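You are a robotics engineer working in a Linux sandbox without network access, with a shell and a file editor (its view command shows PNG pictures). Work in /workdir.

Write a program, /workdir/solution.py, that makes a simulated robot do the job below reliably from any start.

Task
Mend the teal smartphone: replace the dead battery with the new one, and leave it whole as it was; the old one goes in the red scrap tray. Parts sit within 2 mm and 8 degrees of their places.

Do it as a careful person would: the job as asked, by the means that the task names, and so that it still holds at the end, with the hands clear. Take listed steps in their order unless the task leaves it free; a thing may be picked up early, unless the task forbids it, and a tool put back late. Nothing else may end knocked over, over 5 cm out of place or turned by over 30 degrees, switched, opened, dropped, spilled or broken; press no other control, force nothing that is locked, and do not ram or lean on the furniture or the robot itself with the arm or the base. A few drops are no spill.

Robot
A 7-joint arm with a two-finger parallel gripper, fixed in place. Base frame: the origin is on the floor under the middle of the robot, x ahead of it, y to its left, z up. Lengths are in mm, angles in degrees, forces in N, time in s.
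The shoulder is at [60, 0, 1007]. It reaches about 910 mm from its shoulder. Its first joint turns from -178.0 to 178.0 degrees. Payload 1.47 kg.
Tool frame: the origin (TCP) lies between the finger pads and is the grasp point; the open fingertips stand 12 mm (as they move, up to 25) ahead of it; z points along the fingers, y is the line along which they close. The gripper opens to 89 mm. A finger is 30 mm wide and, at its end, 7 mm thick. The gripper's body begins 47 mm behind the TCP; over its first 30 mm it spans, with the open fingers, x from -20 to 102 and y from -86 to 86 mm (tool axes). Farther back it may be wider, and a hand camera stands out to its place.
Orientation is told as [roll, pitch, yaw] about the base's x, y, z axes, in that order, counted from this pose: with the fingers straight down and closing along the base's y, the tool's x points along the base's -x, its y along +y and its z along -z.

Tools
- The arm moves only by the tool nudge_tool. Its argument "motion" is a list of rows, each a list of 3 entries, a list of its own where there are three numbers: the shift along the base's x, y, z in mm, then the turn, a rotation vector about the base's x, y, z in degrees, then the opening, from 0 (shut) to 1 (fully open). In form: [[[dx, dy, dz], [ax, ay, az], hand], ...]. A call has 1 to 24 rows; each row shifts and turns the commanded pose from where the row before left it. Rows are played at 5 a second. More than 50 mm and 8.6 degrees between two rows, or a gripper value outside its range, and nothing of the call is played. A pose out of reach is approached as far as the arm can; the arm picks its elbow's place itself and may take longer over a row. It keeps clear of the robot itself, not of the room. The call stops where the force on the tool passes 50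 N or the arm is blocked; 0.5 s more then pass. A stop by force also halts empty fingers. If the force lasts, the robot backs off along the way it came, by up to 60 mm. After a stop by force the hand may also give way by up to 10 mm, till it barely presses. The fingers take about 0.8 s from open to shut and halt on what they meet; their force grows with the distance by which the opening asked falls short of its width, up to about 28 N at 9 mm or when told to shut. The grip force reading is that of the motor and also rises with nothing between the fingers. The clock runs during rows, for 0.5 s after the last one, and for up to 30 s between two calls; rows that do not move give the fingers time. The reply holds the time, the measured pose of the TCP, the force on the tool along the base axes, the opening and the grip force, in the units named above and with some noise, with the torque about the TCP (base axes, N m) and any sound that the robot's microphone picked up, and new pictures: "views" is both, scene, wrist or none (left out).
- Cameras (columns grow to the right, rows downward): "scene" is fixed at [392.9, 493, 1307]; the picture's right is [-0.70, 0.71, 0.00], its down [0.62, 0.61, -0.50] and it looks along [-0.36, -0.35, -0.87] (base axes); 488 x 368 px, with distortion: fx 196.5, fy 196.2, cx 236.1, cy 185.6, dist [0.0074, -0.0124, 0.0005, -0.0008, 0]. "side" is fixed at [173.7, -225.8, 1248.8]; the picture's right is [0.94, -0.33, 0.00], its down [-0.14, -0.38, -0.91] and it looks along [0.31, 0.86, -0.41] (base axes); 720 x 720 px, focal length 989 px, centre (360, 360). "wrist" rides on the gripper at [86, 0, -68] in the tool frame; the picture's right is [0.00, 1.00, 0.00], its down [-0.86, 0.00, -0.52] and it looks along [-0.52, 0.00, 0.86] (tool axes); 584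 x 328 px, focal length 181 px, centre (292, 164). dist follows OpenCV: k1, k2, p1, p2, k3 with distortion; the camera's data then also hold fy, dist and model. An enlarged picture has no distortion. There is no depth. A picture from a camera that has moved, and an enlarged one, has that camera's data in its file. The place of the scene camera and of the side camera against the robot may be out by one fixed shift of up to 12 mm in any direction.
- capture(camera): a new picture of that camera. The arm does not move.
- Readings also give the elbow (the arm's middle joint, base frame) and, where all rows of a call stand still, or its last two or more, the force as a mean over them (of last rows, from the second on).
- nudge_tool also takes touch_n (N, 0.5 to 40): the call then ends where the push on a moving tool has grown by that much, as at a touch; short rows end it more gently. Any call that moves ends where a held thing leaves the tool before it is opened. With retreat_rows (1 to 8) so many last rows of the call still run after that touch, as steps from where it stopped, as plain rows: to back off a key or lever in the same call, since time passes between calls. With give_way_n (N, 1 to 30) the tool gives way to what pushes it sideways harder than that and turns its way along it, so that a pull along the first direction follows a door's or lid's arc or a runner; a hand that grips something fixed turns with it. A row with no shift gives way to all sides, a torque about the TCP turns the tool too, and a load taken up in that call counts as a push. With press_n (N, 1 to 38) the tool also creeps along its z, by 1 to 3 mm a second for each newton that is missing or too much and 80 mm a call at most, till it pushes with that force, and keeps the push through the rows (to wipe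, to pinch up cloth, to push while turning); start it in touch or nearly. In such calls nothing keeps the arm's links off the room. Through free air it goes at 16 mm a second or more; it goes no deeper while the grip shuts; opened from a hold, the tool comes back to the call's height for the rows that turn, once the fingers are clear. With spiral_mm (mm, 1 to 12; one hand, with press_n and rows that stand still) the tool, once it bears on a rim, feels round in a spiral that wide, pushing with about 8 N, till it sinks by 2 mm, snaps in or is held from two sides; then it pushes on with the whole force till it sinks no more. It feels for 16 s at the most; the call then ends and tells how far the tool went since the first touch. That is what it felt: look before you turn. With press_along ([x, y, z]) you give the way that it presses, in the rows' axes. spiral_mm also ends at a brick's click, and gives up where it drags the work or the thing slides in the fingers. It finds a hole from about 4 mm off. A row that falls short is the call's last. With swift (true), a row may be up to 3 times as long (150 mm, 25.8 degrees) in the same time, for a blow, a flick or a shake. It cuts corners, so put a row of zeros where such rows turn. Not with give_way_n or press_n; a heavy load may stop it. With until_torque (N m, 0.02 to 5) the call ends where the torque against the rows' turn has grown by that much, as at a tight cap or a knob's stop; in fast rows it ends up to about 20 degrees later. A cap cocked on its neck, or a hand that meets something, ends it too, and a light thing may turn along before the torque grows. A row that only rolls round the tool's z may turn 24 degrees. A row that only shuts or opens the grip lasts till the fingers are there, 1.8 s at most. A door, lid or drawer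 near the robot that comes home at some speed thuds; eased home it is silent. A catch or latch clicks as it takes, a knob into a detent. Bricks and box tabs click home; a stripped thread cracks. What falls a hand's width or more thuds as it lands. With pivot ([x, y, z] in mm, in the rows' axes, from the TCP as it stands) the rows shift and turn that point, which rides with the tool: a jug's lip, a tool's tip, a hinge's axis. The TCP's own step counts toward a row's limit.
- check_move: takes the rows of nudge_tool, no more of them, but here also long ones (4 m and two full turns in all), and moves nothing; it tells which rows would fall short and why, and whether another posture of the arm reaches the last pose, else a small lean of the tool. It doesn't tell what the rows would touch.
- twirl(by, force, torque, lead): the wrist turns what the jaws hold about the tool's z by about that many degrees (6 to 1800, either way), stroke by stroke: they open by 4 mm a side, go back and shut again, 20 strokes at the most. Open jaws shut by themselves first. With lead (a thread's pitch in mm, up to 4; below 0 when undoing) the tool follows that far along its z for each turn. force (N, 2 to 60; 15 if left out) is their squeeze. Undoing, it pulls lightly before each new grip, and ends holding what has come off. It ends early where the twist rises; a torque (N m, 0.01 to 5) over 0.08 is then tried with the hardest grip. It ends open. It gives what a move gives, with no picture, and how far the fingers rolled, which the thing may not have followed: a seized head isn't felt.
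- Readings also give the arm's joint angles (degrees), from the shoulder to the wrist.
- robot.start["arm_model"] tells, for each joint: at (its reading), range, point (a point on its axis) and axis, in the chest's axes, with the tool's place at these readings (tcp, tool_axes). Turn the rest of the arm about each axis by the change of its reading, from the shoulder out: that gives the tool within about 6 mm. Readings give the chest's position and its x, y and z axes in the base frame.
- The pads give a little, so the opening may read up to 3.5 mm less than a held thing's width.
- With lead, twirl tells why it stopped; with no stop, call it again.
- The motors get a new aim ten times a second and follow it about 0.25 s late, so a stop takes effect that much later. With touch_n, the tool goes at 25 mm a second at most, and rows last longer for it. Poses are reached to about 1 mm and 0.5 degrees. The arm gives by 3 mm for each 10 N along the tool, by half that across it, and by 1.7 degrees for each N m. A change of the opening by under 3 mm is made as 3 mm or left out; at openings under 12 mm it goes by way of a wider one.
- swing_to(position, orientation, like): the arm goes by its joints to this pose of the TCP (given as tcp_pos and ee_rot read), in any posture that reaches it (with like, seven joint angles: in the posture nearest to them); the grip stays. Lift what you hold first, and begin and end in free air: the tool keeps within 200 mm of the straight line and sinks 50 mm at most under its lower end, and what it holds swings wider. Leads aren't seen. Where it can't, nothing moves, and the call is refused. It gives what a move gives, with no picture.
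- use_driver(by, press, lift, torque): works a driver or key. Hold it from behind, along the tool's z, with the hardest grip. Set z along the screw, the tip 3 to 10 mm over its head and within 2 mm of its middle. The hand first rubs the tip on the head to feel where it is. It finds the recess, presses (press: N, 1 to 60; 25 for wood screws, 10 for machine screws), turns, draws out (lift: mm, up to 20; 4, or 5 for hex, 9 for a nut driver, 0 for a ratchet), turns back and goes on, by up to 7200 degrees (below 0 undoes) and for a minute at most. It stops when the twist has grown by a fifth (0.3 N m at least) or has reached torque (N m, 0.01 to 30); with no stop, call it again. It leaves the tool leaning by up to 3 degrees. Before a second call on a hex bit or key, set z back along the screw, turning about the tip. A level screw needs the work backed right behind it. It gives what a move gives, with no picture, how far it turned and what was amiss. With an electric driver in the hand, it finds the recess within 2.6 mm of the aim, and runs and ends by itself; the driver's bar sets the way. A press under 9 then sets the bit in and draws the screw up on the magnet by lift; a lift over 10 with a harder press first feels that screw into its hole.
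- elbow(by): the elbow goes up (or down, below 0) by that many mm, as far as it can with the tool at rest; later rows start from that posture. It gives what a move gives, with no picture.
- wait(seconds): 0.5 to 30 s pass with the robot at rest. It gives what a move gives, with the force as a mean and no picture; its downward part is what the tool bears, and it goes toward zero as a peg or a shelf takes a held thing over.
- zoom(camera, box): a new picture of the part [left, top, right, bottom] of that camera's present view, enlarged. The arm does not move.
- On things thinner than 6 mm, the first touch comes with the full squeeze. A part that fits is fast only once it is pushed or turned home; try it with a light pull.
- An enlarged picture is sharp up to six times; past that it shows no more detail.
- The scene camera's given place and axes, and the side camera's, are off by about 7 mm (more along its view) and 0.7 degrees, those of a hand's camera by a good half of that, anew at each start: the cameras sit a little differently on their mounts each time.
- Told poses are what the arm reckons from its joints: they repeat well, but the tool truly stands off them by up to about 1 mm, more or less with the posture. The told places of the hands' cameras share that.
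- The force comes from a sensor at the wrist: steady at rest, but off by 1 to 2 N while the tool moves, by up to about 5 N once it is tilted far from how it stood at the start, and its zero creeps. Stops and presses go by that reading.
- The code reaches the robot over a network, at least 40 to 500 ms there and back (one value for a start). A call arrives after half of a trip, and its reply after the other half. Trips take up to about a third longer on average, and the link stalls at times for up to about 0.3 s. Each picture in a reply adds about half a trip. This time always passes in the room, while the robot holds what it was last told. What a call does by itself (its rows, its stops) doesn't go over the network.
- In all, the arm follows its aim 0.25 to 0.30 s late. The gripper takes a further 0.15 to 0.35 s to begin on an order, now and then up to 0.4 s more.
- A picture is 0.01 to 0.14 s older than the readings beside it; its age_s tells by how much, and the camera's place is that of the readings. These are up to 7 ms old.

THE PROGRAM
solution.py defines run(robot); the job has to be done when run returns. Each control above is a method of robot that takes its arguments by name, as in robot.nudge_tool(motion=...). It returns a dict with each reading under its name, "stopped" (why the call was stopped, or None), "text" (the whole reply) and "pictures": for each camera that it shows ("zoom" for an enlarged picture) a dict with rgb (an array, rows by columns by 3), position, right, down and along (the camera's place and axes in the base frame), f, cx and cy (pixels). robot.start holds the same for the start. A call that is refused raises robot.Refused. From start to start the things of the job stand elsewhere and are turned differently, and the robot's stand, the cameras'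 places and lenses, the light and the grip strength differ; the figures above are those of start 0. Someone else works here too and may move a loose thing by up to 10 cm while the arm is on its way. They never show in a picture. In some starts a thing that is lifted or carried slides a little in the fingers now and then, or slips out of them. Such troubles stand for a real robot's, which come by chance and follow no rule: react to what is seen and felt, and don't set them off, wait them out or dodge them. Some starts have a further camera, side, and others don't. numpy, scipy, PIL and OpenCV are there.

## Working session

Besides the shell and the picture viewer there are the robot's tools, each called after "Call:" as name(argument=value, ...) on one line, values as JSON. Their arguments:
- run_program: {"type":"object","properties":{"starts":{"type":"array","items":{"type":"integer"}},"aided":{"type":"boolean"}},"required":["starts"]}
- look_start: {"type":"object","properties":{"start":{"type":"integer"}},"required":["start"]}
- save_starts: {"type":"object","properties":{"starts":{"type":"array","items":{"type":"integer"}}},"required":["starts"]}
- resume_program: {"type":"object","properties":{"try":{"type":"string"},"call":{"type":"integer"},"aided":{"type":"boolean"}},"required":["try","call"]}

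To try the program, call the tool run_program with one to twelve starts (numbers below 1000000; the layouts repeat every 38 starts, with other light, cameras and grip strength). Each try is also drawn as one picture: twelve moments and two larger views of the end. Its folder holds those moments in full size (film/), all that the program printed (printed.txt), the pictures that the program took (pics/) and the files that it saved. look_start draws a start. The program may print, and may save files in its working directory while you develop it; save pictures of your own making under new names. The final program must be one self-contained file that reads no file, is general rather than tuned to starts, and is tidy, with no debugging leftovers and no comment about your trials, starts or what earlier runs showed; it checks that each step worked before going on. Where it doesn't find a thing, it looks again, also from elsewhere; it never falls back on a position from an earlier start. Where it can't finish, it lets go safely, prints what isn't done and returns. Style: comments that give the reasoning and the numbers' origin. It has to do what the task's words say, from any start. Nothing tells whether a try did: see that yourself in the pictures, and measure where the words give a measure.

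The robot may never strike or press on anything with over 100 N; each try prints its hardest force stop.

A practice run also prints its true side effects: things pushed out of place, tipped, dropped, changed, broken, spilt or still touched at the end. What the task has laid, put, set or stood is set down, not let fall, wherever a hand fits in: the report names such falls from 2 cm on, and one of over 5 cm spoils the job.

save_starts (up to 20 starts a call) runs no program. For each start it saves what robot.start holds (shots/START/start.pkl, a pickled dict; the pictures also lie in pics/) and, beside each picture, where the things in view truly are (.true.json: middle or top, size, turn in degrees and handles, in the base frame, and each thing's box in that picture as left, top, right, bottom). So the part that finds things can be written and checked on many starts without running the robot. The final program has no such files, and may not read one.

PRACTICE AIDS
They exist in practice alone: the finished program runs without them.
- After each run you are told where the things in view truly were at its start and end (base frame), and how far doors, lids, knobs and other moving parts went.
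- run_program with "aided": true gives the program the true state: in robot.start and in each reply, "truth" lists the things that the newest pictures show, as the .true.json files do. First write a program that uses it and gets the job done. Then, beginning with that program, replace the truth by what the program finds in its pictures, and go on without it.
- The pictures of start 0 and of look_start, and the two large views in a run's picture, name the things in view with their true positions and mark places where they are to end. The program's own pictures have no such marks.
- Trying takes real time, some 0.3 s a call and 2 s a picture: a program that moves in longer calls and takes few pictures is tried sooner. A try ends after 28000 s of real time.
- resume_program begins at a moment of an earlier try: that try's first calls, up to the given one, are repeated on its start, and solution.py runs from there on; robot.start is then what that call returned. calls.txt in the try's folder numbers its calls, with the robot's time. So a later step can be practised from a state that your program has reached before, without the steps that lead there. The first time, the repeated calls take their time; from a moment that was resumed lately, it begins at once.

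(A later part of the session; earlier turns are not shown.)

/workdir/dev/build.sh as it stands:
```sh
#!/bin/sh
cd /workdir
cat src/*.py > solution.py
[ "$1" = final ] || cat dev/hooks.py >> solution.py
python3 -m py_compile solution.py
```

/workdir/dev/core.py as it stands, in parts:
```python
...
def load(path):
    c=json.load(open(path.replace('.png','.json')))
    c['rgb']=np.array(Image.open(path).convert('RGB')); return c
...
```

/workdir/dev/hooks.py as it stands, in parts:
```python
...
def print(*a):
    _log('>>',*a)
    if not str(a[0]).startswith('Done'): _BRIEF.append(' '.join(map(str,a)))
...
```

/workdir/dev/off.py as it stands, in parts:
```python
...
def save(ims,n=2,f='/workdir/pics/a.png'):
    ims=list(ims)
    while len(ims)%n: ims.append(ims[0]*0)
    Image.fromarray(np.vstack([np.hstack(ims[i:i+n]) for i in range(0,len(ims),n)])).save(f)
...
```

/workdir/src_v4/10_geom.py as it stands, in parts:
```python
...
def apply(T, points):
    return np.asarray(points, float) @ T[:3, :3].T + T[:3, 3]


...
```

Call:
run_program(starts=[20,21,22,23,24,25,26,27])

```text
start 20: the program ran to its end; ended at 541 s after 420 calls; force stops 0; side effects: none; picture: runs/040_start20/film.png
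truly, at the start (base frame, mm): new battery middle [276.0, 322.0, 754.0], turned 8.0 degrees; smartphone cover middle [318.0, 474.0, 775.0], turned 45.0 degrees; red scrap tray top [166.0, 407.0, 744.0], turned 45.0 degrees; battery rest middle [277.0, 316.0, 746.0], turned 8.0 degrees; scrap tray middle [166.0, 407.0, 752.0], turned 45.0 degrees; smartphone leaflet middle [113.0, 626.0, 873.0], turned 41.0 degrees
truly, at the end (base frame, mm): new battery middle [322.0, 470.0, 773.0], turned 45.0 degrees; smartphone cover middle [318.0, 474.0, 775.0], turned 45.0 degrees; dead battery middle [167.0, 408.0, 746.0], turned -45.0 degrees; red scrap tray top [166.0, 407.0, 744.0], turned 45.0 degrees; scrap tray middle [166.0, 407.0, 752.0], turned 45.0 degrees; battery rest middle [277.0, 316.0, 746.0], turned 8.0 degrees; smartphone leaflet middle [113.0, 626.0, 873.0], turned 41.0 degrees
Done: find the phone
Done: calibrate the hand camera
Done: take off the cover
Done: take out the coil plate
Done: take out the connector bracket
Done: put the dead battery in the scrap tray
Done: fit the new battery
Done: refit the connector bracket
Done: refit the coil plate
Done: refit the cover
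Done: see that the dead battery is still in the tray
Done: stand clear

start 21: the program ran to its end; ended at 1049 s after 566 calls; force stops 0; side effects: none; picture: runs/040_start21/film.png
truly, at the start (base frame, mm): new battery middle [349.0, 377.0, 754.0], turned 37.0 degrees; smartphone cover middle [424.0, 580.0, 775.0], turned 45.0 degrees; red scrap tray top [305.0, 527.0, 744.0], turned 135.0 degrees; battery rest middle [353.0, 371.0, 746.0], turned 37.0 degrees; scrap tray middle [305.0, 527.0, 752.0], turned 135.0 degrees
truly, at the end (base frame, mm): new battery middle [428.0, 576.0, 773.0], turned 45.0 degrees; smartphone cover middle [424.0, 580.0, 775.0], turned 45.0 degrees; dead battery middle [305.0, 528.0, 746.0], turned -45.0 degrees; red scrap tray top [305.0, 527.0, 744.0], turned 135.0 degrees; scrap tray middle [305.0, 527.0, 752.0], turned 135.0 degrees; battery rest middle [353.0, 371.0, 746.0], turned 37.0 degrees; smartphone leaflet middle [264.0, 805.0, 873.0], turned 48.0 degrees
truly, parts that move: door lever turns from 0 (shut) to 40 (open) degrees: -0 at the start, -0 to -0 on the way, -0 at the end
Done: find the phone
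Done: calibrate the hand camera
Done: take off the cover
Setback (take out the coil plate): it slipped out of the fingers
Done: take out the coil plate
Done: take out the connector bracket
Setback (put the dead battery in the scrap tray): it slipped out of the fingers
Done: put the dead battery in the scrap tray
Done: fit the new battery
Done: refit the connector bracket
Setback (refit the coil plate): it slipped out of the fingers
Done: refit the coil plate
Done: refit the cover
Done: see that the dead battery is still in the tray
Done: stand clear

start 22: the program ran to its end; ended at 678 s after 452 calls; force stops 0; side effects: none; picture: runs/040_start22/film.png
truly, at the start (base frame, mm): new battery middle [353.0, 307.0, 754.0], turned 46.0 degrees; smartphone cover middle [389.0, 474.0, 775.0], turned 45.0 degrees; red scrap tray top [237.0, 407.0, 744.0], turned 45.0 degrees; battery rest middle [358.0, 302.0, 746.0], turned 46.0 degrees
truly, at the end (base frame, mm): new battery middle [393.0, 470.0, 773.0], turned 45.0 degrees; smartphone cover middle [389.0, 474.0, 775.0], turned 45.0 degrees; dead battery middle [243.0, 413.0, 746.0], turned -45.0 degrees; red scrap tray top [237.0, 407.0, 744.0], turned 45.0 degrees; scrap tray middle [237.0, 407.0, 752.0], turned 45.0 degrees; battery rest middle [358.0, 302.0, 746.0], turned 46.0 degrees; smartphone leaflet middle [229.0, 708.0, 873.0], turned 44.0 degrees
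Done: find the phone
Done: calibrate the hand camera
Done: take off the cover
Done: take out the coil plate
Done: take out the connector bracket
Done: put the dead battery in the scrap tray
Setback (fit the new battery): it slipped out of the fingers
Done: fit the new battery
Done: refit the connector bracket
Done: refit the coil plate
Done: refit the cover
Done: see that the dead battery is still in the tray
Done: stand clear

start 23: the program ran to its end; ended at 633 s after 429 calls; force stops 0; side effects: none; picture: runs/040_start23/film.png
truly, at the start (base frame, mm): new battery middle [290.0, 254.0, 754.0], turned 83.0 degrees; smartphone cover middle [353.0, 438.0, 775.0], turned 45.0 degrees; red scrap tray top [233.0, 395.0, 744.0], turned -145.0 degrees; smartphone leaflet middle [164.0, 607.0, 873.0], turned 47.0 degrees; scrap tray middle [233.0, 395.0, 752.0], turned -145.0 degrees; battery rest middle [296.0, 253.0, 746.0], turned 83.0 degrees; door lever middle [-271.0, 396.0, 1021.0], turned to -0.0 degrees (shut 0.0, open 40.0)
truly, at the end (base frame, mm): new battery middle [357.0, 435.0, 773.0], turned 45.0 degrees; smartphone cover middle [353.0, 438.0, 775.0], turned 45.0 degrees; dead battery middle [232.0, 393.0, 746.0], turned -55.0 degrees; red scrap tray top [233.0, 395.0, 744.0], turned -145.0 degrees; scrap tray middle [233.0, 395.0, 752.0], turned -145.0 degrees; battery rest middle [296.0, 253.0, 746.0], turned 83.0 degrees; smartphone leaflet middle [164.0, 607.0, 873.0], turned 47.0 degrees
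truly, parts that move: door lever turns from 0 (shut) to 40 (open) degrees: -0 at the start, -0 to -0 on the way, -0 at the end
Done: find the phone
Done: calibrate the hand camera
Done: take off the cover
Done: take out the coil plate
Done: take out the connector bracket
Done: put the dead battery in the scrap tray
Done: fit the new battery
Done: refit the connector bracket
Done: refit the coil plate
Done: refit the cover
Done: see that the dead battery is still in the tray
Done: stand clear

start 24: the program ran to its end; ended at 597 s after 411 calls; force stops 0; side effects: none; picture: runs/040_start24/film.png
truly, at the start (base frame, mm): new battery middle [496.0, 347.0, 754.0], turned 44.0 degrees; smartphone cover middle [495.0, 509.0, 775.0], turned 45.0 degrees; red scrap tray top [343.0, 442.0, 744.0], turned 45.0 degrees; battery rest middle [500.0, 342.0, 746.0], turned 44.0 degrees
truly, at the end (base frame, mm): new battery middle [499.0, 506.0, 773.0], turned 45.0 degrees; smartphone cover middle [495.0, 509.0, 775.0], turned 45.0 degrees; dead battery middle [344.0, 443.0, 746.0], turned -45.0 degrees; red scrap tray top [343.0, 442.0, 744.0], turned 45.0 degrees; scrap tray middle [343.0, 442.0, 752.0], turned 45.0 degrees; battery rest middle [500.0, 342.0, 746.0], turned 44.0 degrees; smartphone leaflet middle [336.0, 686.0, 873.0], turned 42.0 degrees
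Done: find the phone
Done: calibrate the hand camera
Done: take off the cover
Done: take out the coil plate
Done: take out the connector bracket
Done: put the dead battery in the scrap tray
Done: fit the new battery
Done: refit the connector bracket
Done: refit the coil plate
Done: refit the cover
Done: see that the dead battery is still in the tray
Done: stand clear

start 25: the program ran to its end; ended at 701 s after 481 calls; force stops 0; side effects: none; picture: runs/040_start25/film.png
truly, at the start (base frame, mm): new battery middle [239.0, 408.0, 754.0], turned 31.0 degrees; smartphone cover middle [318.0, 615.0, 775.0], turned 45.0 degrees; red scrap tray top [196.0, 574.0, 744.0], turned -33.0 degrees; battery rest middle [242.0, 402.0, 746.0], turned 31.0 degrees; scrap tray middle [196.0, 574.0, 752.0], turned -33.0 degrees
truly, at the end (base frame, mm): new battery middle [322.0, 611.0, 773.0], turned 45.0 degrees; smartphone cover middle [318.0, 615.0, 775.0], turned 45.0 degrees; dead battery middle [200.0, 579.0, 746.0], turned -33.0 degrees; red scrap tray top [196.0, 574.0, 744.0], turned -33.0 degrees; scrap tray middle [196.0, 574.0, 752.0], turned -33.0 degrees; battery rest middle [242.0, 402.0, 746.0], turned 31.0 degrees; smartphone leaflet middle [180.0, 847.0, 873.0], turned 50.0 degrees
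Done: find the phone
Done: calibrate the hand camera
Done: take off the cover
Done: take out the coil plate
Done: take out the connector bracket
Done: put the dead battery in the scrap tray
Done: fit the new battery
Done: refit the connector bracket
Setback (refit the coil plate): the fingers do not close on it
Done: refit the coil plate
Done: refit the cover
Done: see that the dead battery is still in the tray
Done: stand clear

start 26: the program ran to its end; ended at 540 s after 425 calls; force stops 0; side effects: none; picture: runs/040_start26/film.png
truly, at the start (base frame, mm): new battery middle [463.0, 385.0, 754.0], turned 40.0 degrees; smartphone cover middle [495.0, 509.0, 775.0], turned 45.0 degrees; red scrap tray top [343.0, 442.0, 744.0], turned 45.0 degrees; door lever middle [-130.0, 467.0, 1021.0], turned to -0.0 degrees (shut 0.0, open 40.0); smartphone leaflet middle [329.0, 700.0, 873.0], turned 48.0 degrees; scrap tray middle [343.0, 442.0, 752.0], turned 45.0 degrees; battery rest middle [467.0, 380.0, 746.0], turned 40.0 degrees
truly, at the end (base frame, mm): new battery middle [499.0, 505.0, 773.0], turned 45.0 degrees; smartphone cover middle [495.0, 509.0, 775.0], turned 45.0 degrees; dead battery middle [345.0, 442.0, 746.0], turned -45.0 degrees; red scrap tray top [343.0, 442.0, 744.0], turned 45.0 degrees; scrap tray middle [343.0, 442.0, 752.0], turned 45.0 degrees; battery rest middle [467.0, 380.0, 746.0], turned 40.0 degrees; smartphone leaflet middle [329.0, 700.0, 873.0], turned 48.0 degrees
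truly, parts that move: door lever turns from 0 (shut) to 40 (open) degrees: -0 at the start, -0 to -0 on the way, -0 at the end
Done: find the phone
Done: calibrate the hand camera
Done: take off the cover
Done: take out the coil plate
Done: take out the connector bracket
Done: put the dead battery in the scrap tray
Done: fit the new battery
Done: refit the connector bracket
Done: refit the coil plate
Done: refit the cover
Done: see that the dead battery is still in the tray
Done: stand clear

start 27: the program ran to its end; ended at 736 s after 510 calls; force stops 0; side effects: none; picture: runs/040_start27/film.png
truly, at the start (base frame, mm): new battery middle [429.0, 456.0, 754.0], turned 50.0 degrees; smartphone cover middle [389.0, 615.0, 775.0], turned 45.0 degrees; red scrap tray top [237.0, 548.0, 744.0], turned 45.0 degrees; scrap tray middle [237.0, 548.0, 752.0], turned 45.0 degrees; door lever middle [-236.0, 573.0, 1021.0], turned to -0.0 degrees (shut 0.0, open 40.0); smartphone leaflet middle [162.0, 771.0, 873.0], turned 48.0 degrees; battery rest middle [434.0, 452.0, 746.0], turned 50.0 degrees
truly, at the end (base frame, mm): new battery middle [393.0, 611.0, 773.0], turned 45.0 degrees; smartphone cover middle [389.0, 615.0, 775.0], turned 45.0 degrees; dead battery middle [237.0, 549.0, 746.0], turned -45.0 degrees; red scrap tray top [237.0, 548.0, 744.0], turned 45.0 degrees; scrap tray middle [237.0, 548.0, 752.0], turned 45.0 degrees; smartphone leaflet middle [162.0, 771.0, 873.0], turned 48.0 degrees; battery rest middle [434.0, 452.0, 746.0], turned 50.0 degrees
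truly, parts that move: door lever turns from 0 (shut) to 40 (open) degrees: -0 at the start, -0 to -0 on the way, -0 at the end
Done: find the phone
Done: calibrate the hand camera
Done: take off the cover
Done: take out the coil plate
Done: take out the connector bracket
Done: put the dead battery in the scrap tray
Done: fit the new battery
Setback (refit the connector bracket): the fingers do not close on it
Setback (refit the connector bracket): the arm does not reach that far
Done: refit the connector bracket
Done: refit the coil plate
Done: refit the cover
Done: see that the dead battery is still in the tray
Done: stand clear
```

View /workdir/runs/040_start27/film.png

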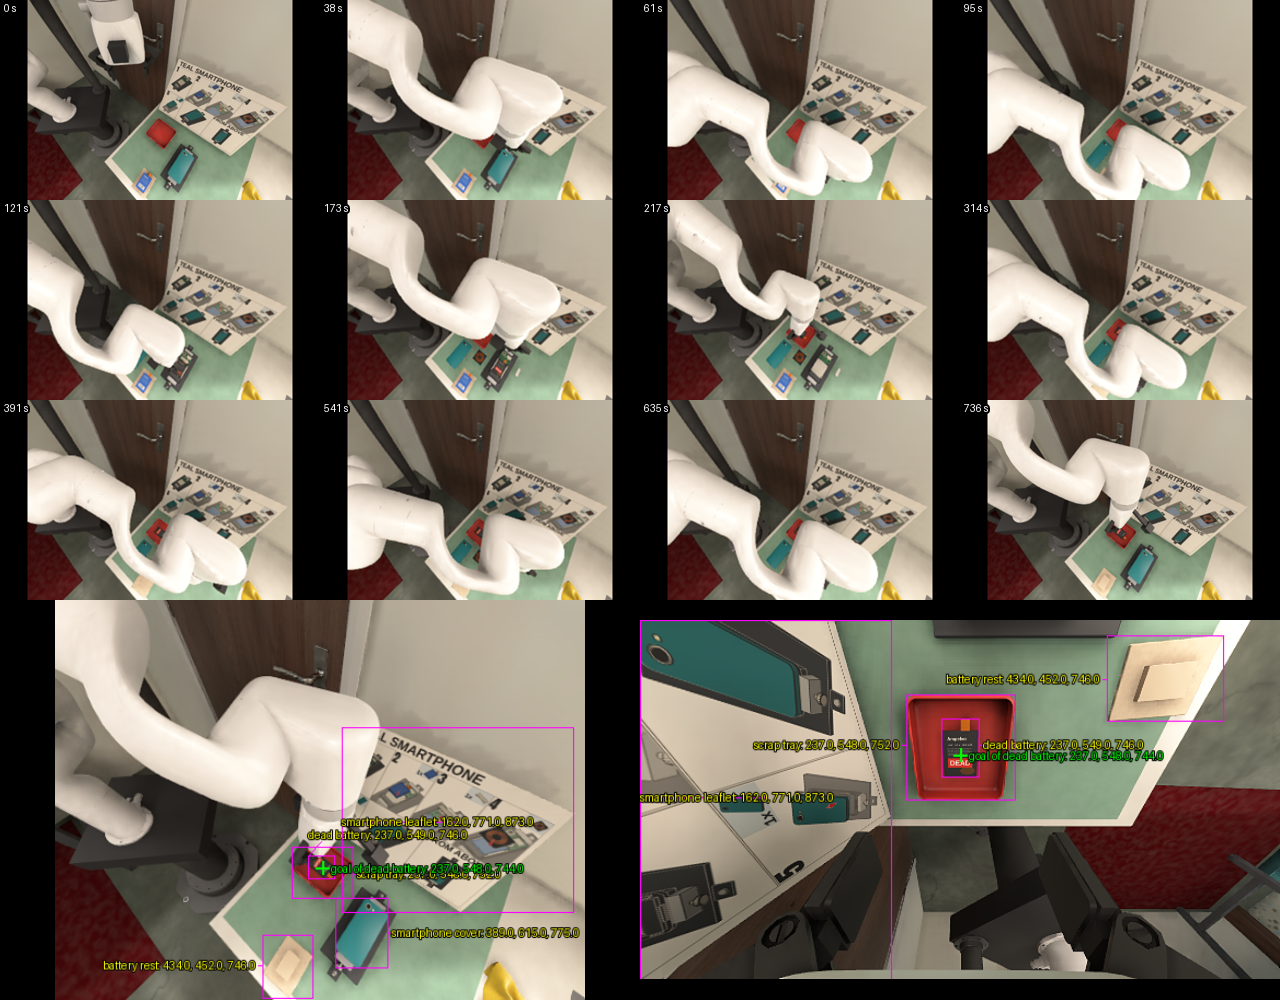

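```bash
cd /workdir && ls runs/040_start27 && cat runs/040_start27/printed.txt | head -30 && ls runs/040_start27/pics | wc -l && sed -n 1,5p runs/040_start27/calls.txt
```

```text
calls.txt
film
film.png
pics
printed.txt
solution.py
Done: find the phone
Done: calibrate the hand camera
Done: take off the cover
Done: take out the coil plate
Done: take out the connector bracket
Done: put the dead battery in the scrap tray
Done: fit the new battery
Setback (refit the connector bracket): the fingers do not close on it
Setback (refit the connector bracket): the arm does not reach that far
Done: refit the connector bracket
Done: refit the coil plate
Done: refit the cover
Done: see that the dead battery is still in the tray
Done: stand clear
196
1 1.1 s nudge_tool
2 1.3 s capture
3 3.0 s zoom
4 5.8 s nudge_tool
5 8.0 s nudge_tool
```

```bash
cd /workdir && sh dev/build.sh && cat dev/lg.sh dev/crop.py
```

```text
#!/bin/sh
# lg.sh run start [from to]
d=$(ls -d /workdir/runs/$(printf %03d $1)_start$2)
grep -v -E ' st \[|settle|ba max|  push|board|released|heard|tray True' $d/log.txt | awk -v a=${3:-0} -v b=${4:-99999} '$1>=a && $1<=b' | cut -c1-170
exec(open('/workdir/dev/off.py').read())
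# crop.py half r,s,n,u,v,z ...
half=float(sys.argv[1]); ims=[]
for a in sys.argv[2:]:
    r,s,n,u,v,z=map(float,a.split(',')); r,s,n=int(r),int(s),int(n)
    V=views(r,s) if (r,s) not in _V else _V[r,s]; _V[r,s]=V; k=max(k for k in V if k<=n); w=V[k]
    P=apply(phone(r,s),[(u,v,z)]); q=project(w,P)[0]; sc=w.focal/np.linalg.norm(P[0]-w.eye)
    f=200/(half*sc); M=np.array([[f,0,200-f*q[0]],[0,f,200-f*q[1]]])
    im=cv2.warpAffine(np.clip(w.rgb,0,255).astype(np.uint8),M,(400,400),flags=cv2.INTER_CUBIC); cv2.putText(im,f'{r}/{s}/{k}',(4,14),0,.5,(255,255,0)); ims.append(im)
save(ims,3)
```

Call:
run_program(starts=[25,27,21], aided=true)

```text
start 25: the program ran to its end; ended at 579 s after 408 calls; force stops 0; side effects: none; picture: runs/041_start25/film.png
truly, at the start (base frame, mm): new battery middle [239.0, 408.0, 754.0], turned 31.0 degrees; smartphone cover middle [318.0, 615.0, 775.0], turned 45.0 degrees; red scrap tray top [196.0, 574.0, 744.0], turned -33.0 degrees; battery rest middle [242.0, 402.0, 746.0], turned 31.0 degrees; scrap tray middle [196.0, 574.0, 752.0], turned -33.0 degrees
truly, at the end (base frame, mm): new battery middle [322.0, 612.0, 773.0], turned 45.0 degrees; smartphone cover middle [318.0, 615.0, 775.0], turned 45.0 degrees; dead battery middle [200.0, 578.0, 746.0], turned -33.0 degrees; red scrap tray top [196.0, 574.0, 744.0], turned -33.0 degrees; scrap tray middle [196.0, 574.0, 752.0], turned -33.0 degrees; battery rest middle [242.0, 402.0, 746.0], turned 31.0 degrees; smartphone leaflet middle [180.0, 847.0, 873.0], turned 50.0 degrees
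 cpu 33

start 27: the program ran to its end; ended at 608 s after 428 calls; force stops 0; side effects: none; picture: runs/041_start27/film.png
truly, at the start (base frame, mm): new battery middle [429.0, 456.0, 754.0], turned 50.0 degrees; smartphone cover middle [389.0, 615.0, 775.0], turned 45.0 degrees; red scrap tray top [237.0, 548.0, 744.0], turned 45.0 degrees; scrap tray middle [237.0, 548.0, 752.0], turned 45.0 degrees; door lever middle [-236.0, 573.0, 1021.0], turned to -0.0 degrees (shut 0.0, open 40.0); smartphone leaflet middle [162.0, 771.0, 873.0], turned 48.0 degrees; battery rest middle [434.0, 452.0, 746.0], turned 50.0 degrees
truly, at the end (base frame, mm): new battery middle [393.0, 611.0, 773.0], turned 45.0 degrees; smartphone cover middle [389.0, 615.0, 775.0], turned 45.0 degrees; dead battery middle [238.0, 549.0, 746.0], turned -45.0 degrees; red scrap tray top [237.0, 548.0, 744.0], turned 45.0 degrees; scrap tray middle [237.0, 548.0, 752.0], turned 45.0 degrees; smartphone leaflet middle [162.0, 771.0, 873.0], turned 48.0 degrees; battery rest middle [434.0, 452.0, 746.0], turned 50.0 degrees
truly, parts that move: door lever turns from 0 (shut) to 40 (open) degrees: -0 at the start, -0 to -0 on the way, -0 at the end
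 cpu 29

start 21: the program ran to its end; ended at 691 s after 425 calls; force stops 0; side effects: none; picture: runs/041_start21/film.png
truly, at the start (base frame, mm): new battery middle [349.0, 377.0, 754.0], turned 37.0 degrees; smartphone cover middle [424.0, 580.0, 775.0], turned 45.0 degrees; red scrap tray top [305.0, 527.0, 744.0], turned 135.0 degrees; battery rest middle [353.0, 371.0, 746.0], turned 37.0 degrees; scrap tray middle [305.0, 527.0, 752.0], turned 135.0 degrees
truly, at the end (base frame, mm): new battery middle [428.0, 576.0, 773.0], turned 45.0 degrees; smartphone cover middle [424.0, 580.0, 775.0], turned 45.0 degrees; dead battery middle [309.0, 531.0, 746.0], turned -45.0 degrees; red scrap tray top [305.0, 527.0, 744.0], turned 135.0 degrees; scrap tray middle [305.0, 527.0, 752.0], turned 135.0 degrees; battery rest middle [353.0, 371.0, 746.0], turned 37.0 degrees; smartphone leaflet middle [264.0, 805.0, 873.0], turned 48.0 degrees
 cpu 30
```

```bash
cd /workdir && grep -n -E "capture|zoom|swing" runs/040_start27/calls.txt | awk '$2>300 && $2<600' | awk '{printf "%s(%s,%s) ", $1,$2,$4}'; echo; ls runs/040_start27/pics | grep png | tr '\n' ' '; echo; cat runs/040_start27/pics/$(ls runs/040_start27/pics | grep json | sed -n 50p)
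```

```text
220:220(324.8,zoom) 221:221(325.2,zoom) 231:231(340.3,capture) 233:233(342.4,capture) 235:235(344.9,capture) 237:237(349.5,zoom) 238:238(349.9,capture) 257:257(378.3,capture) 259:259(380.4,capture) 261:261(383.7,swing_to) 262:262(383.9,capture) 264:264(388.6,zoom) 267:267(392.5,zoom) 270:270(399.2,zoom) 273:273(405.8,zoom) 276:276(412.7,zoom) 277:277(413.0,capture) 286:286(428.5,capture) 288:288(431.6,swing_to) 289:289(431.8,capture) 291:291(434.1,capture) 293:293(439.0,zoom) 294:294(439.3,capture) 298:298(446.0,swing_to) 324:324(486.4,zoom) 325:325(486.8,capture) 337:337(506.4,zoom) 338:338(506.8,zoom) 365:365(543.6,swing_to) 366:366(543.8,capture) 368:368(545.9,zoom) 369:369(546.3,zoom) 379:379(562.0,capture) 381:381(564.1,capture) 383:383(566.4,capture) 385:385(568.8,zoom) 386:386(569.2,capture) 401:401(590.0,zoom) 402:402(590.4,zoom) 
000_scene.png 000_side.png 000_wrist.png 002_wrist.png 003_zoom.png 007_wrist.png 009_zoom.png 012_zoom.png 014_zoom.png 017_zoom.png 019_zoom.png 032_wrist.png 034_wrist.png 038_wrist.png 040_zoom.png 058_zoom.png 069_zoom.png 071_wrist.png 074_wrist.png 076_wrist.png 078_zoom.png 096_zoom.png 107_zoom.png 109_wrist.png 111_wrist.png 114_wrist.png 116_zoom.png 130_zoom.png 143_zoom.png 148_wrist.png 150_wrist.png 152_wrist.png 154_zoom.png 172_wrist.png 175_zoom.png 185_wrist.png 187_wrist.png 189_wrist.png 192_zoom.png 194_wrist.png 196_wrist.png 198_wrist.png 200_wrist.png 203_zoom.png 205_zoom.png 208_zoom.png 209_wrist.png 228_zoom.png 229_zoom.png 256_zoom.png 257_zoom.png 268_wrist.png 270_wrist.png 272_wrist.png 274_zoom.png 276_wrist.png 296_wrist.png 298_wrist.png 301_wrist.png 303_zoom.png 307_zoom.png 310_zoom.png 313_zoom.png 317_zoom.png 318_wrist.png 327_wrist.png 330_wrist.png 332_wrist.png 335_zoom.png 336_wrist.png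 367_zoom.png 368_wrist.png 381_zoom.png 382_zoom.png 412_wrist.png 414_zoom.png 415_zoom.png 425_wrist.png 427_wrist.png 429_wrist.png 431_zoom.png 432_wrist.png 448_zoom.png 449_zoom.png 473_zoom.png 474_zoom.png 485_wrist.png 487_wrist.png 489_wrist.png 491_zoom.png 492_wrist.png 510_zoom.png 512_zoom.png 544_zoom.png 554_wrist.png 556_wrist.png 558_wrist.png 560_zoom.png 
{"position": [335.7, 668.7, 896.2], "right": [0.7059, 0.7083, 0.0013], "down": [0.6043, -0.603, 0.5207], "along": [0.3697, -0.3669, -0.8537], "f": 520.3, "cx": 293.4, "cy": 189.9, "age_s": 0.032}
```

```bash
cd /workdir && python3 - <<'EOF'
from PIL import Image, ImageDraw
import glob
def sheet(run,names,out,cols=3,w=480):
    ims=[]
    for n in names:
        f=glob.glob(f'runs/{run}/pics/{n:03d}_*.png')[0]
        im=Image.open(f).convert('RGB'); im=im.resize((w,int(w*im.height/im.width))); ImageDraw.Draw(im).text((4,4),f.split('/')[-1],fill=(255,255,0)); ims.append(im)
    h=max(i.height for i in ims); S=Image.new('RGB',(w*cols,h*((len(ims)+cols-1)//cols)))
    for k,i in enumerate(ims): S.paste(i,((k%cols)*w,(k//cols)*h))
    S.save(out)
sheet('040_start27',[143,268,274,276,296,303,307,310,313,317,318,335],'pics/a.png')
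EOF
```

```text
(no output)
```

View /workdir/pics/a.png

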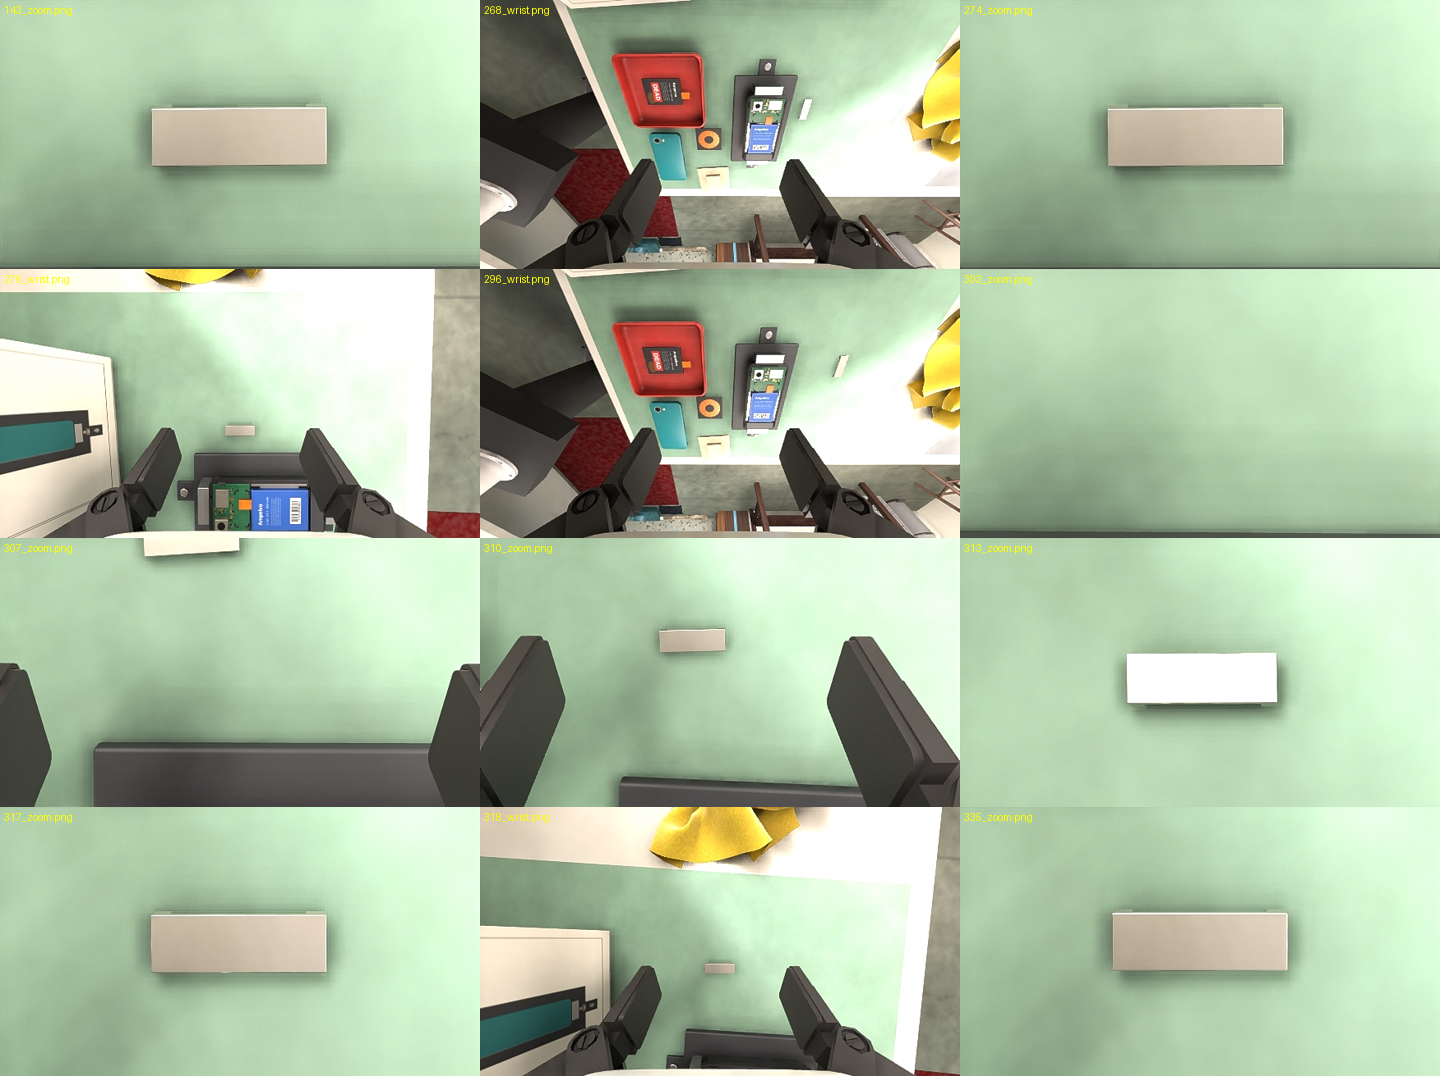

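```bash
cd /workdir && sed -n 274,300p runs/040_start27/calls.txt | tr '\n' ';'; cat > solution.py <<'EOF'
def run(robot):
    print(robot.start.get("text"))
    print({k: v for k, v in robot.start.items() if k not in ("pictures", "text", "arm_model")})
EOF
```

```text
274 410.5 s nudge_tool;275 412.4 s nudge_tool;276 412.7 s zoom;277 413.0 s capture;278 414.9 s nudge_tool;279 416.1 s nudge_tool;280 419.1 s nudge_tool;281 420.1 s nudge_tool;282 421.4 s nudge_tool;283 423.2 s nudge_tool;284 425.2 s nudge_tool;285 428.3 s nudge_tool;286 428.5 s capture;287 430.4 s nudge_tool;288 431.6 s swing_to;289 431.8 s capture;290 433.9 s nudge_tool;291 434.1 s capture;292 438.7 s nudge_tool;293 439.0 s zoom;294 439.3 s capture;295 441.4 s nudge_tool;296 443.2 s nudge_tool;297 444.8 s nudge_tool;298 446.0 s swing_to;299 447.7 s nudge_tool;300 449.9 s nudge_tool;
```

Call:
resume_program(try="040_start27", call=282)

```text
start 27: the program ran to its end; ended at 422 s after 0 calls; force stops 0; side effects: none; picture: runs/042_start27/film.png
truly, at the start (base frame, mm): new battery middle [429.0, 456.0, 754.0], turned 50.0 degrees; smartphone cover middle [389.0, 615.0, 775.0], turned 45.0 degrees; red scrap tray top [237.0, 548.0, 744.0], turned 45.0 degrees; scrap tray middle [237.0, 548.0, 752.0], turned 45.0 degrees; door lever middle [-236.0, 573.0, 1021.0], turned to -0.0 degrees (shut 0.0, open 40.0); smartphone leaflet middle [162.0, 771.0, 873.0], turned 48.0 degrees; battery rest middle [434.0, 452.0, 746.0], turned 50.0 degrees
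truly, at the end (base frame, mm): new battery middle [393.0, 611.0, 773.0], turned 45.0 degrees; coil plate middle [346.0, 528.0, 743.0], turned 45.0 degrees; connector bracket middle [444.0, 739.0, 742.0], turned -41.0 degrees; smartphone cover middle [321.0, 435.0, 744.0], turned 45.0 degrees; dead battery middle [237.0, 549.0, 746.0], turned -45.0 degrees; red scrap tray top [237.0, 548.0, 744.0], turned 45.0 degrees; polishing cloth middle [617.0, 866.0, 758.0], its own corners [[673.0, 854.0, 741.0], [660.0, 933.0, 751.0], [490.0, 861.0, 741.0], [632.0, 805.0, 741.0]], 24% lying open; smartphone leaflet middle [162.0, 771.0, 873.0], turned 48.0 degrees; scrap tray middle [237.0, 548.0, 752.0], turned 45.0 degrees; battery rest middle [434.0, 452.0, 746.0], turned 50.0 degrees
truly, parts that move: door lever turns from 0 (shut) to 40 (open) degrees: -0 at the start, -0 to -0 on the way, -0 at the end
t: 421.4
tcp_pos: [444.3, 738.4, 829.1]
ee_rot: [-0.1, 30.2, -131.3]
wrist_force: [-0.2, -0.5, -0.2]
wrist_torque: [0.09, -0.05, 0.0]
finger_gap: 44.7
gripper_force: 0.1
joint angles: [68.0, 74.4, -12.6, 33.8, 4.1, 43.2, 16.7]
elbow: [181.1, 270.1, 1036.0]
joints allow a turn about the tool's z of: [160.0, -200.0]
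chest position: [0.1, 0.0, 1006.9]
chest axes: [[1.0, 0.0, 0.0], [0.0, 1.0, 0.0], [0.0, 0.0, 1.0]]
{'stopped': None, 't': 421.4, 'tcp_pos': [444.3, 738.4, 829.1], 'ee_rot': [-0.1, 30.2, -131.3], 'wrist_force': [-0.2, -0.5, -0.2], 'wrist_torque': [0.09, -0.05, 0.0], 'finger_gap': 44.7, 'gripper_force': 0.1, 'joint angles': [68.0, 74.4, -12.6, 33.8, 4.1, 43.2, 16.7], 'elbow': [181.1, 270.1, 1036.0], "joints allow a turn about the tool's z of": [160.0, -200.0], 'chest position': [0.1, 0.0, 1006.9], 'chest axes': [[1.0, 0.0, 0.0], [0.0, 1.0, 0.0], [0.0, 0.0, 1.0]]}
```

Call:
resume_program(try="040_start27", call=281)

```text
start 27: the program ran to its end; ended at 420 s after 0 calls; force stops 0; side effects: none; picture: runs/043_start27/film.png
truly, at the start (base frame, mm): new battery middle [429.0, 456.0, 754.0], turned 50.0 degrees; smartphone cover middle [389.0, 615.0, 775.0], turned 45.0 degrees; red scrap tray top [237.0, 548.0, 744.0], turned 45.0 degrees; scrap tray middle [237.0, 548.0, 752.0], turned 45.0 degrees; door lever middle [-236.0, 573.0, 1021.0], turned to -0.0 degrees (shut 0.0, open 40.0); smartphone leaflet middle [162.0, 771.0, 873.0], turned 48.0 degrees; battery rest middle [434.0, 452.0, 746.0], turned 50.0 degrees
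truly, at the end (base frame, mm): new battery middle [393.0, 611.0, 773.0], turned 45.0 degrees; coil plate middle [346.0, 528.0, 743.0], turned 45.0 degrees; connector bracket middle [444.0, 739.0, 742.0], turned -41.0 degrees; smartphone cover middle [321.0, 435.0, 744.0], turned 45.0 degrees; dead battery middle [237.0, 549.0, 746.0], turned -45.0 degrees; red scrap tray top [237.0, 548.0, 744.0], turned 45.0 degrees; polishing cloth middle [617.0, 866.0, 758.0], its own corners [[673.0, 854.0, 741.0], [660.0, 933.0, 751.0], [490.0, 861.0, 741.0], [632.0, 805.0, 741.0]], 24% lying open; smartphone leaflet middle [162.0, 771.0, 873.0], turned 48.0 degrees; scrap tray middle [237.0, 548.0, 752.0], turned 45.0 degrees; battery rest middle [434.0, 452.0, 746.0], turned 50.0 degrees
truly, parts that move: door lever turns from 0 (shut) to 40 (open) degrees: -0 at the start, -0 to -0 on the way, -0 at the end
t: 420.1
tcp_pos: [444.6, 738.0, 776.2]
ee_rot: [-0.1, 30.1, -131.3]
wrist_force: [-0.4, -0.7, -0.3]
wrist_torque: [0.11, -0.08, 0.0]
finger_gap: 44.7
gripper_force: 0.1
joint angles: [67.3, 82.0, -12.8, 28.3, 4.4, 41.2, 17.5]
elbow: [185.1, 270.1, 997.0]
out of reach, approached as far as the arm can: row 1 (row 1: the arm is stretched; short by 4.0 mm and 0.0 degrees)
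joints allow a turn about the tool's z of: [160.0, -200.0]
chest position: [0.1, 0.0, 1006.9]
chest axes: [[1.0, 0.0, 0.0], [0.0, 1.0, 0.0], [0.0, 0.0, 1.0]]
{'stopped': None, 't': 420.1, 'tcp_pos': [444.6, 738.0, 776.2], 'ee_rot': [-0.1, 30.1, -131.3], 'wrist_force': [-0.4, -0.7, -0.3], 'wrist_torque': [0.11, -0.08, 0.0], 'finger_gap': 44.7, 'gripper_force': 0.1, 'joint angles': [67.3, 82.0, -12.8, 28.3, 4.4, 41.2, 17.5], 'elbow': [185.1, 270.1, 997.0], 'out of reach, approached as far as the arm can': 'row 1 (row 1: the arm is stretched; short by 4.0 mm and 0.0 degrees)', "joints allow a turn about the tool's z of": [160.0, -200.0], 'chest position': [0.1, 0.0, 1006.9], 'chest axes': [[1.0, 0.0, 0.0], [0.0, 1.0, 0.0], [0.0, 0.0, 1.0]]}
```

```bash
cd /workdir && sh dev/build.sh && ls shots | head -3 && python3 - <<'EOF'
import pickle,numpy as np,glob
from scipy.spatial.transform import Rotation as R
np.set_printoptions(precision=2,suppress=True,linewidth=180)
s=pickle.load(open(sorted(glob.glob('shots/*/start.pkl'))[0],'rb'))
m=s['arm_model']; print(m.keys() if isinstance(m,dict) else type(m))
for k,v in m.items():
    if isinstance(v,list) and isinstance(v[0],dict):
        for j in v: print(j)
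    else: print(k,v)
J=m['joints']
def fk(q):
    P=[np.array(j['point'],float) for j in J]; A=[np.array(j['axis'],float) for j in J]; t=np.array(m['tcp'],float); ax=np.array(m['tool_axes'],float)
    for i in range(7):
        r=R.from_rotvec(A[i]*(q[i]-J[i]['at']),degrees=True)
        for k in range(i+1,7): P[k]=P[i]+r.apply(P[k]-P[i]); A[k]=r.apply(A[k])
        t=P[i]+r.apply(t-P[i]); ax=r.apply(ax)
    return P,A,t,ax
for q in ([0]*7,[67.3, 82.0, -12.8, 28.3, 4.4, 41.2, 17.5]):
    P,A,t,ax=fk(q)
    for p,a in zip(P,A): print(p,a)
    print(t,ax)
EOF
```

```text
0
1
10
dict_keys(['at', 'range', 'point', 'axis', 'slides', 'tcp', 'tool_axes'])
at [54.6, -26.32, 0.37, 123.56, 0.18, 82.61, -125.02]
range [[-175.0, 175.0], [-116.0, 118.0], [-175.0, 175.0], [-3.0, 181.0], [-175.0, 175.0], [-95.0, 178.0], [-175.0, 175.0]]
point [[60.0, 0.0, 0.0], [60.0, 0.0, 0.0], [-15.3, -105.9, 262.6], [11.7, -67.4, 285.9], [212.5, 218.8, 319.6], [212.5, 218.8, 319.6], [256.3, 281.2, 222.8]]
axis [[0.0, 0.0, 1.0], [-0.8151, 0.5793, 0.0], [-0.2569, -0.3614, 0.8963], [-0.8184, 0.5746, -0.0029], [0.5703, 0.8117, -0.1259], [-0.8182, 0.5749, 0.0002], [0.0013, 0.0023, -1.0]]
slides [False, False, False, False, False, False, False]
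tcp [256.5, 281.5, 73.0]
tool_axes [[-1.0, 0.0012, -0.0013], [0.0012, 1.0, 0.0023], [0.0013, 0.0023, -1.0]]Traceback (most recent call last):
  File "<stdin>", line 10, in <module>
KeyError: 'joints'
```

```bash
cd /workdir && cat > dev/fk.py <<'EOF'
import pickle,numpy as np,glob
from scipy.spatial.transform import Rotation as R
np.set_printoptions(precision=2,suppress=True,linewidth=180)
m=pickle.load(open('/workdir/shots/0/start.pkl','rb'))['arm_model']
def fk(q):
    P=[np.array(p,float) for p in m['point']]; A=[np.array(p,float) for p in m['axis']]; t=np.array(m['tcp'],float); ax=np.array(m['tool_axes'],float)
    for i in range(7):
        r=R.from_rotvec(A[i]*(q[i]-m['at'][i]),degrees=True)
        for k in range(i+1,7): P[k]=P[i]+r.apply(P[k]-P[i]); A[k]=r.apply(A[k])
        t=P[i]+r.apply(t-P[i]); ax=r.apply(ax)
    return P,A,t,ax
EOF
python3 - <<'EOF'
exec(open('/workdir/dev/fk.py').read())
for q in ([0]*7,[67.3, 82.0, -12.8, 28.3, 4.4, 41.2, 17.5]):
    P,A,t,ax=fk(q)
    for p,a in zip(P,A): print(p,a)
    print(t,ax, np.linalg.norm(P[4]-P[0]))
for j4 in (0,10,20,22.9,25,28.3,35,45,60): print(j4,np.linalg.norm(fk([0,0,0,j4,0,0,0])[0][4]-[60,0,0]))
EOF
cat runs/03[5-9]*/joints.txt runs/041*/joints.txt | python3 -c "
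import sys,re,numpy as np
v=[]
for l in sys.stdin:
    g=re.findall(r'\[([^\]]*)\]',l)
    if len(g)>=4: v.append([float(x) for x in g[2].split(',')])
v=np.array(v); print(len(v)); print(np.percentile(v[:,3],[0,0.01,0.1,1,5,50]))
"; grep -h REACH runs/*/log.txt | cut -c1-260 | tail -20
```

```text
[60.  0.  0.] [0. 0. 1.]
[60.  0.  0.] [0. 1. 0.]
[ 59.96   0.03 292.99] [-0.  0.  1.]
[112.44  -0.02 293.03] [ 0.  1. -0.]
[ 34.96   0.02 635.61] [-0.  0.  1.]
[ 34.96   0.02 635.61] [ 0.  1. -0.]
[-41.02   0.06 732.61] [0. 0. 1.]
[-41.     0.12 882.42] [[-1.  0.  0.]
 [-0. -1.  0.]
 [ 0.  0.  1.]] 636.1033969799439
[60.  0.  0.] [0. 0. 1.]
[60.  0.  0.] [-0.92  0.39  0.  ]
[171.95 267.67  40.82] [0.38 0.91 0.14]
[185.47 269.77  -9.84] [-0.89  0.4  -0.22]
[338.95 582.64 -53.71] [ 0.46  0.82 -0.34]
[338.95 582.64 -53.71] [-0.89  0.43 -0.15]
[ 395.15  681.47 -101.21] [ 0.33  0.38 -0.87]
[ 444.44  738.17 -230.81] [[ 0.57  0.65  0.5 ]
 [ 0.75 -0.66 -0.  ]
 [ 0.33  0.38 -0.87]] 648.1991729163349
0 636.1033969799439
10 644.8446563060073
20 648.7128383562981
22.9 648.9178463476217
25 648.8086469085373
28.3 648.1998819944282
35 645.322768820041
45 636.9600982343053
60 615.424615824011
17667
[42.      45.27666 46.6     50.266   56.8     96.1    ]
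   126 #70  REACH out of reach, approached as far as the arm can: row 4 (row 4: joint 1 at its end (1 is at the shoulder); short by 8.0 mm and 2.0 degrees) [175.3, -69.7, -93.0, 107.1, -69.8, 79.6, -34.8] [327.9, 460.9, 835.3] [-0.2, 2.3, -45.0]
   114 #83  REACH out of reach, approached as far as the arm can: row 2 (row 2: the arm is stretched; short by 8.0 mm and 6.0 degrees) [87.0, 76.9, -29.8, 21.8, 2.2, 93.7, 110.0] [266.9, 648.8, 831.8] [-0.1, 28.6, 146.8]
   717 #493 REACH out of reach, approached as far as the arm can: row 15 (row 15: the arm would meet the robot's body; short by 0.0 mm and 4.0 degrees) [121.2, 34.7, -67.8, 120.5, 41.2, 53.0, 175.3] [315.3, 416.6, 829.9] [-0.1, 0.0, 34.5]
  1222 #829 REACH out of reach, approached as far as the arm can: row 2 (row 2: the arm would meet the robot's body; short by 0.0 mm and 8.0 degrees) [119.6, 100.2, -110.2, 82.4, 102.8, 100.3, 172.7] [242.6, 622.7, 829.7] [-1.6, -7.9, 48.4]
   519 #358 REACH out of reach, approached as far as the arm can: row 16 (row 16: the arm is stretched; short by 2.0 mm and 6.0 degrees) [67.5, 76.0, -27.3, 23.2, 15.2, 77.2, 64.0] [449.3, 636.0, 827.7] [-0.2, 12.8, 174.9]
   520 #359 REACH out of reach, approached as far as the arm can: row 1 (row 1: the arm is stretched; short by 0.0 mm and 6.0 degrees) [67.5, 76.0, -27.4, 23.3, 15.2, 77.2, 63.9] [449.3, 635.9, 828.0] [-0.2, 12.8, 175.0]
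   520 #360 REACH out of reach, approached as far as the arm can: row 1 (row 1: the arm is stretched; short by 1.0 mm and 6.0 degrees) [66.1, 73.1, -17.8, 27.4, 6.5, 75.4, 65.2] [447.9, 634.6, 828.0] [-0.3, 11.8, 174.9]
   521 #361 REACH out of reach, approached as far as the arm can: row 1 (row 1: the arm is stretched; short by 1.0 mm and 5.0 degrees) [65.0, 74.4, -16.3, 24.4, 6.3, 77.2, 65.0] [446.8, 633.5, 827.3] [-0.3, 10.6, 175.0]
   522 #362 REACH out of reach, approached as far as the arm can: row 1 (row 1: the arm is stretched; short by 1.0 mm and 5.0 degrees) [65.2, 73.0, -16.1, 27.0, 6.7, 76.3, 64.6] [446.2, 632.2, 827.4] [-0.4, 9.9, 175.0]
   523 #363 REACH out of reach, approached as far as the arm can: row 1 (row 1: the arm is stretched; short by 0.0 mm and 4.0 degrees) [64.1, 75.5, -15.5, 22.0, 6.9, 78.6, 64.6] [446.3, 632.4, 827.5] [-0.6, 9.3, 175.0]
   524 #364 REACH out of reach, approached as far as the arm can: row 1 (row 1: the arm is stretched; short by 1.0 mm and 4.0 degrees) [64.1, 75.1, -15.3, 22.6, 6.9, 78.8, 64.5] [445.3, 630.8, 827.2] [-0.3, 8.9, 175.0]
   525 #365 REACH out of reach, approached as far as the arm can: row 2 (row 2: the arm is stretched; short by 28.0 mm and 0.0 degrees) [63.8, 71.0, -12.0, 25.7, 3.4, 79.4, 64.8] [444.7, 629.0, 855.3] [-0.6, 9.0, 175.0]
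   526 #366 REACH out of reach, approached as far as the arm can: row 1 (row 1: the arm is stretched; short by 10.0 mm and 0.0 degrees) [63.3, 72.0, -11.9, 21.0, 3.4, 83.0, 64.7] [443.6, 627.1, 871.5] [-0.6, 9.0, 174.9]
   527 #367 REACH out of reach, approached as far as the arm can: row 1 (row 1: the arm is stretched; short by 25.0 mm and 0.0 degrees) [63.5, 70.0, -11.9, 22.6, 3.3, 83.2, 64.5] [443.0, 625.8, 884.5] [-0.8, 9.1, 175.0]
   528 #368 REACH out of reach, approached as far as the arm can: row 1 (row 1: the arm is stretched; short by 13.0 mm and 0.0 degrees) [63.5, 69.1, -11.8, 22.3, 3.1, 84.4, 64.5] [441.6, 624.2, 896.3] [-0.8, 9.1, 174.9]
  2265 #956 REACH out of reach, approached as far as the arm can: row 22 (row 22: the arm would meet the robot's body; short by 0.0 mm and 6.0 degrees) [100.0, -72.7, -72.9, 180.8, -81.4, 50.0, 20.7] [156.3, 244.8, 829.1] [-0.2, 23.5, -95.8]
  2574 #1078REACH out of reach, approached as far as the arm can: row 22 (row 22: the arm would meet the robot's body; short by 1.0 mm and 5.0 degrees) [103.8, -68.7, -70.6, 180.8, -86.1, 47.4, 35.7] [151.6, 253.3, 828.5] [0.1, 24.6, -102.8]
  2843 #1189REACH out of reach, approached as far as the arm can: row 22 (row 22: the arm would meet the robot's body; short by 0.0 mm and 6.0 degrees) [99.2, -61.4, -66.3, 180.7, -75.9, 38.7, 21.3] [149.7, 251.2, 829.0] [-0.2, 23.4, -95.3]
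   441 #291 REACH out of reach, approached as far as the arm can: row 14 (row 14: the arm would meet the robot's body; short by 0.0 mm and 4.0 degrees) [115.9, 41.8, -66.6, 112.2, 45.9, 58.7, 172.4] [335.2, 440.7, 829.6] [-0.1, 0.5, 35.1]
   598 #376 REACH out of reach, approached as far as the arm can: row 14 (row 14: the arm would meet the robot's body; short by 0.0 mm and 5.0 degrees) [115.5, 43.5, -67.6, 111.2, 47.2, 60.0, 175.3] [341.7, 439.8, 829.6] [-0.3, 0.5, 30.9]
```

```bash
cd /workdir && grep -n "WRIST\|REACH\|overreach\|\.distance(" src/*.py; python3 - <<'EOF'
exec(open('/workdir/dev/fk.py').read())
import re,math
from scipy.spatial.transform import Rotation
rows=[]
for f in glob.glob('/workdir/runs/03[4-9]*/joints.txt')+glob.glob('/workdir/runs/041*/joints.txt'):
    for l in list(open(f))[::3]:
        g=[[float(x) for x in s.split(',')] for s in re.findall(r'\[([^\]]*)\]',l)]
        if len(g)>=4: rows.append(g)
out=[]
for tcp,rot,q,el in rows:
    Rm=Rotation.from_euler('xyz',rot,degrees=True).as_matrix()
    x,y,z=(np.array([60,0,1007])-tcp)@Rm
    est=math.hypot(math.hypot(x,y)-76,z-247)
    a=math.radians(q[3]-22.9); true=math.sqrt(297.7**2+351.2**2+2*297.7*351.2*math.cos(a))
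    out.append((est,true,q[2],q[4],math.degrees(math.acos(Rm[2,2]))))
o=np.array(out); far=o[:,1]>590
print(len(o),far.sum(),np.percentile((o[:,0]-o[:,1])[far],[0,1,10,50,90,99,100]), o[:,1].max())
EOF
```

```text
src/40_arm.py:10:WRIST = 290                 # from the TCP back to the wrist
src/40_arm.py:11:REACH = 715                 # of the wrist from the shoulder; the arm is stretched at 722 mm
src/40_arm.py:36:             *product([50], (-50, 50), (200, WRIST))]
src/40_arm.py:96:    def overreach(self, hand):
src/40_arm.py:98:        wrist = apply(hand, WRIST * UP)
src/40_arm.py:99:        return self.distance(wrist) - math.sqrt(REACH ** 2 - (wrist[2] - self.shoulder[2]) ** 2)
src/40_arm.py:106:        return (self.overreach(hand) < 0 and self.distance(apply(hand, WRIST * UP)) > 230
src/40_arm.py:126:        inward = apply(spin(self.bearing(goal @ pose(WRIST * UP))), (-1, 0, 0))
src/40_arm.py:127:        if not self.move(shifted(goal, max(self.overreach(goal), 0) * inward), step):
src/50_job.py:222:        near = self.arm.distance(T[:3, 3]) < REACH + 240
src/50_job.py:400:                wrists = points + apply(spin(heading) @ hold.hand, WRIST * UP)
src/50_job.py:401:                fits &= self.arm.distance(wrists) < REACH - 12
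6843 1344 [-9.5  -6.74 -1.38 -0.17  0.12  0.29  0.43] 639.9685780593186
```

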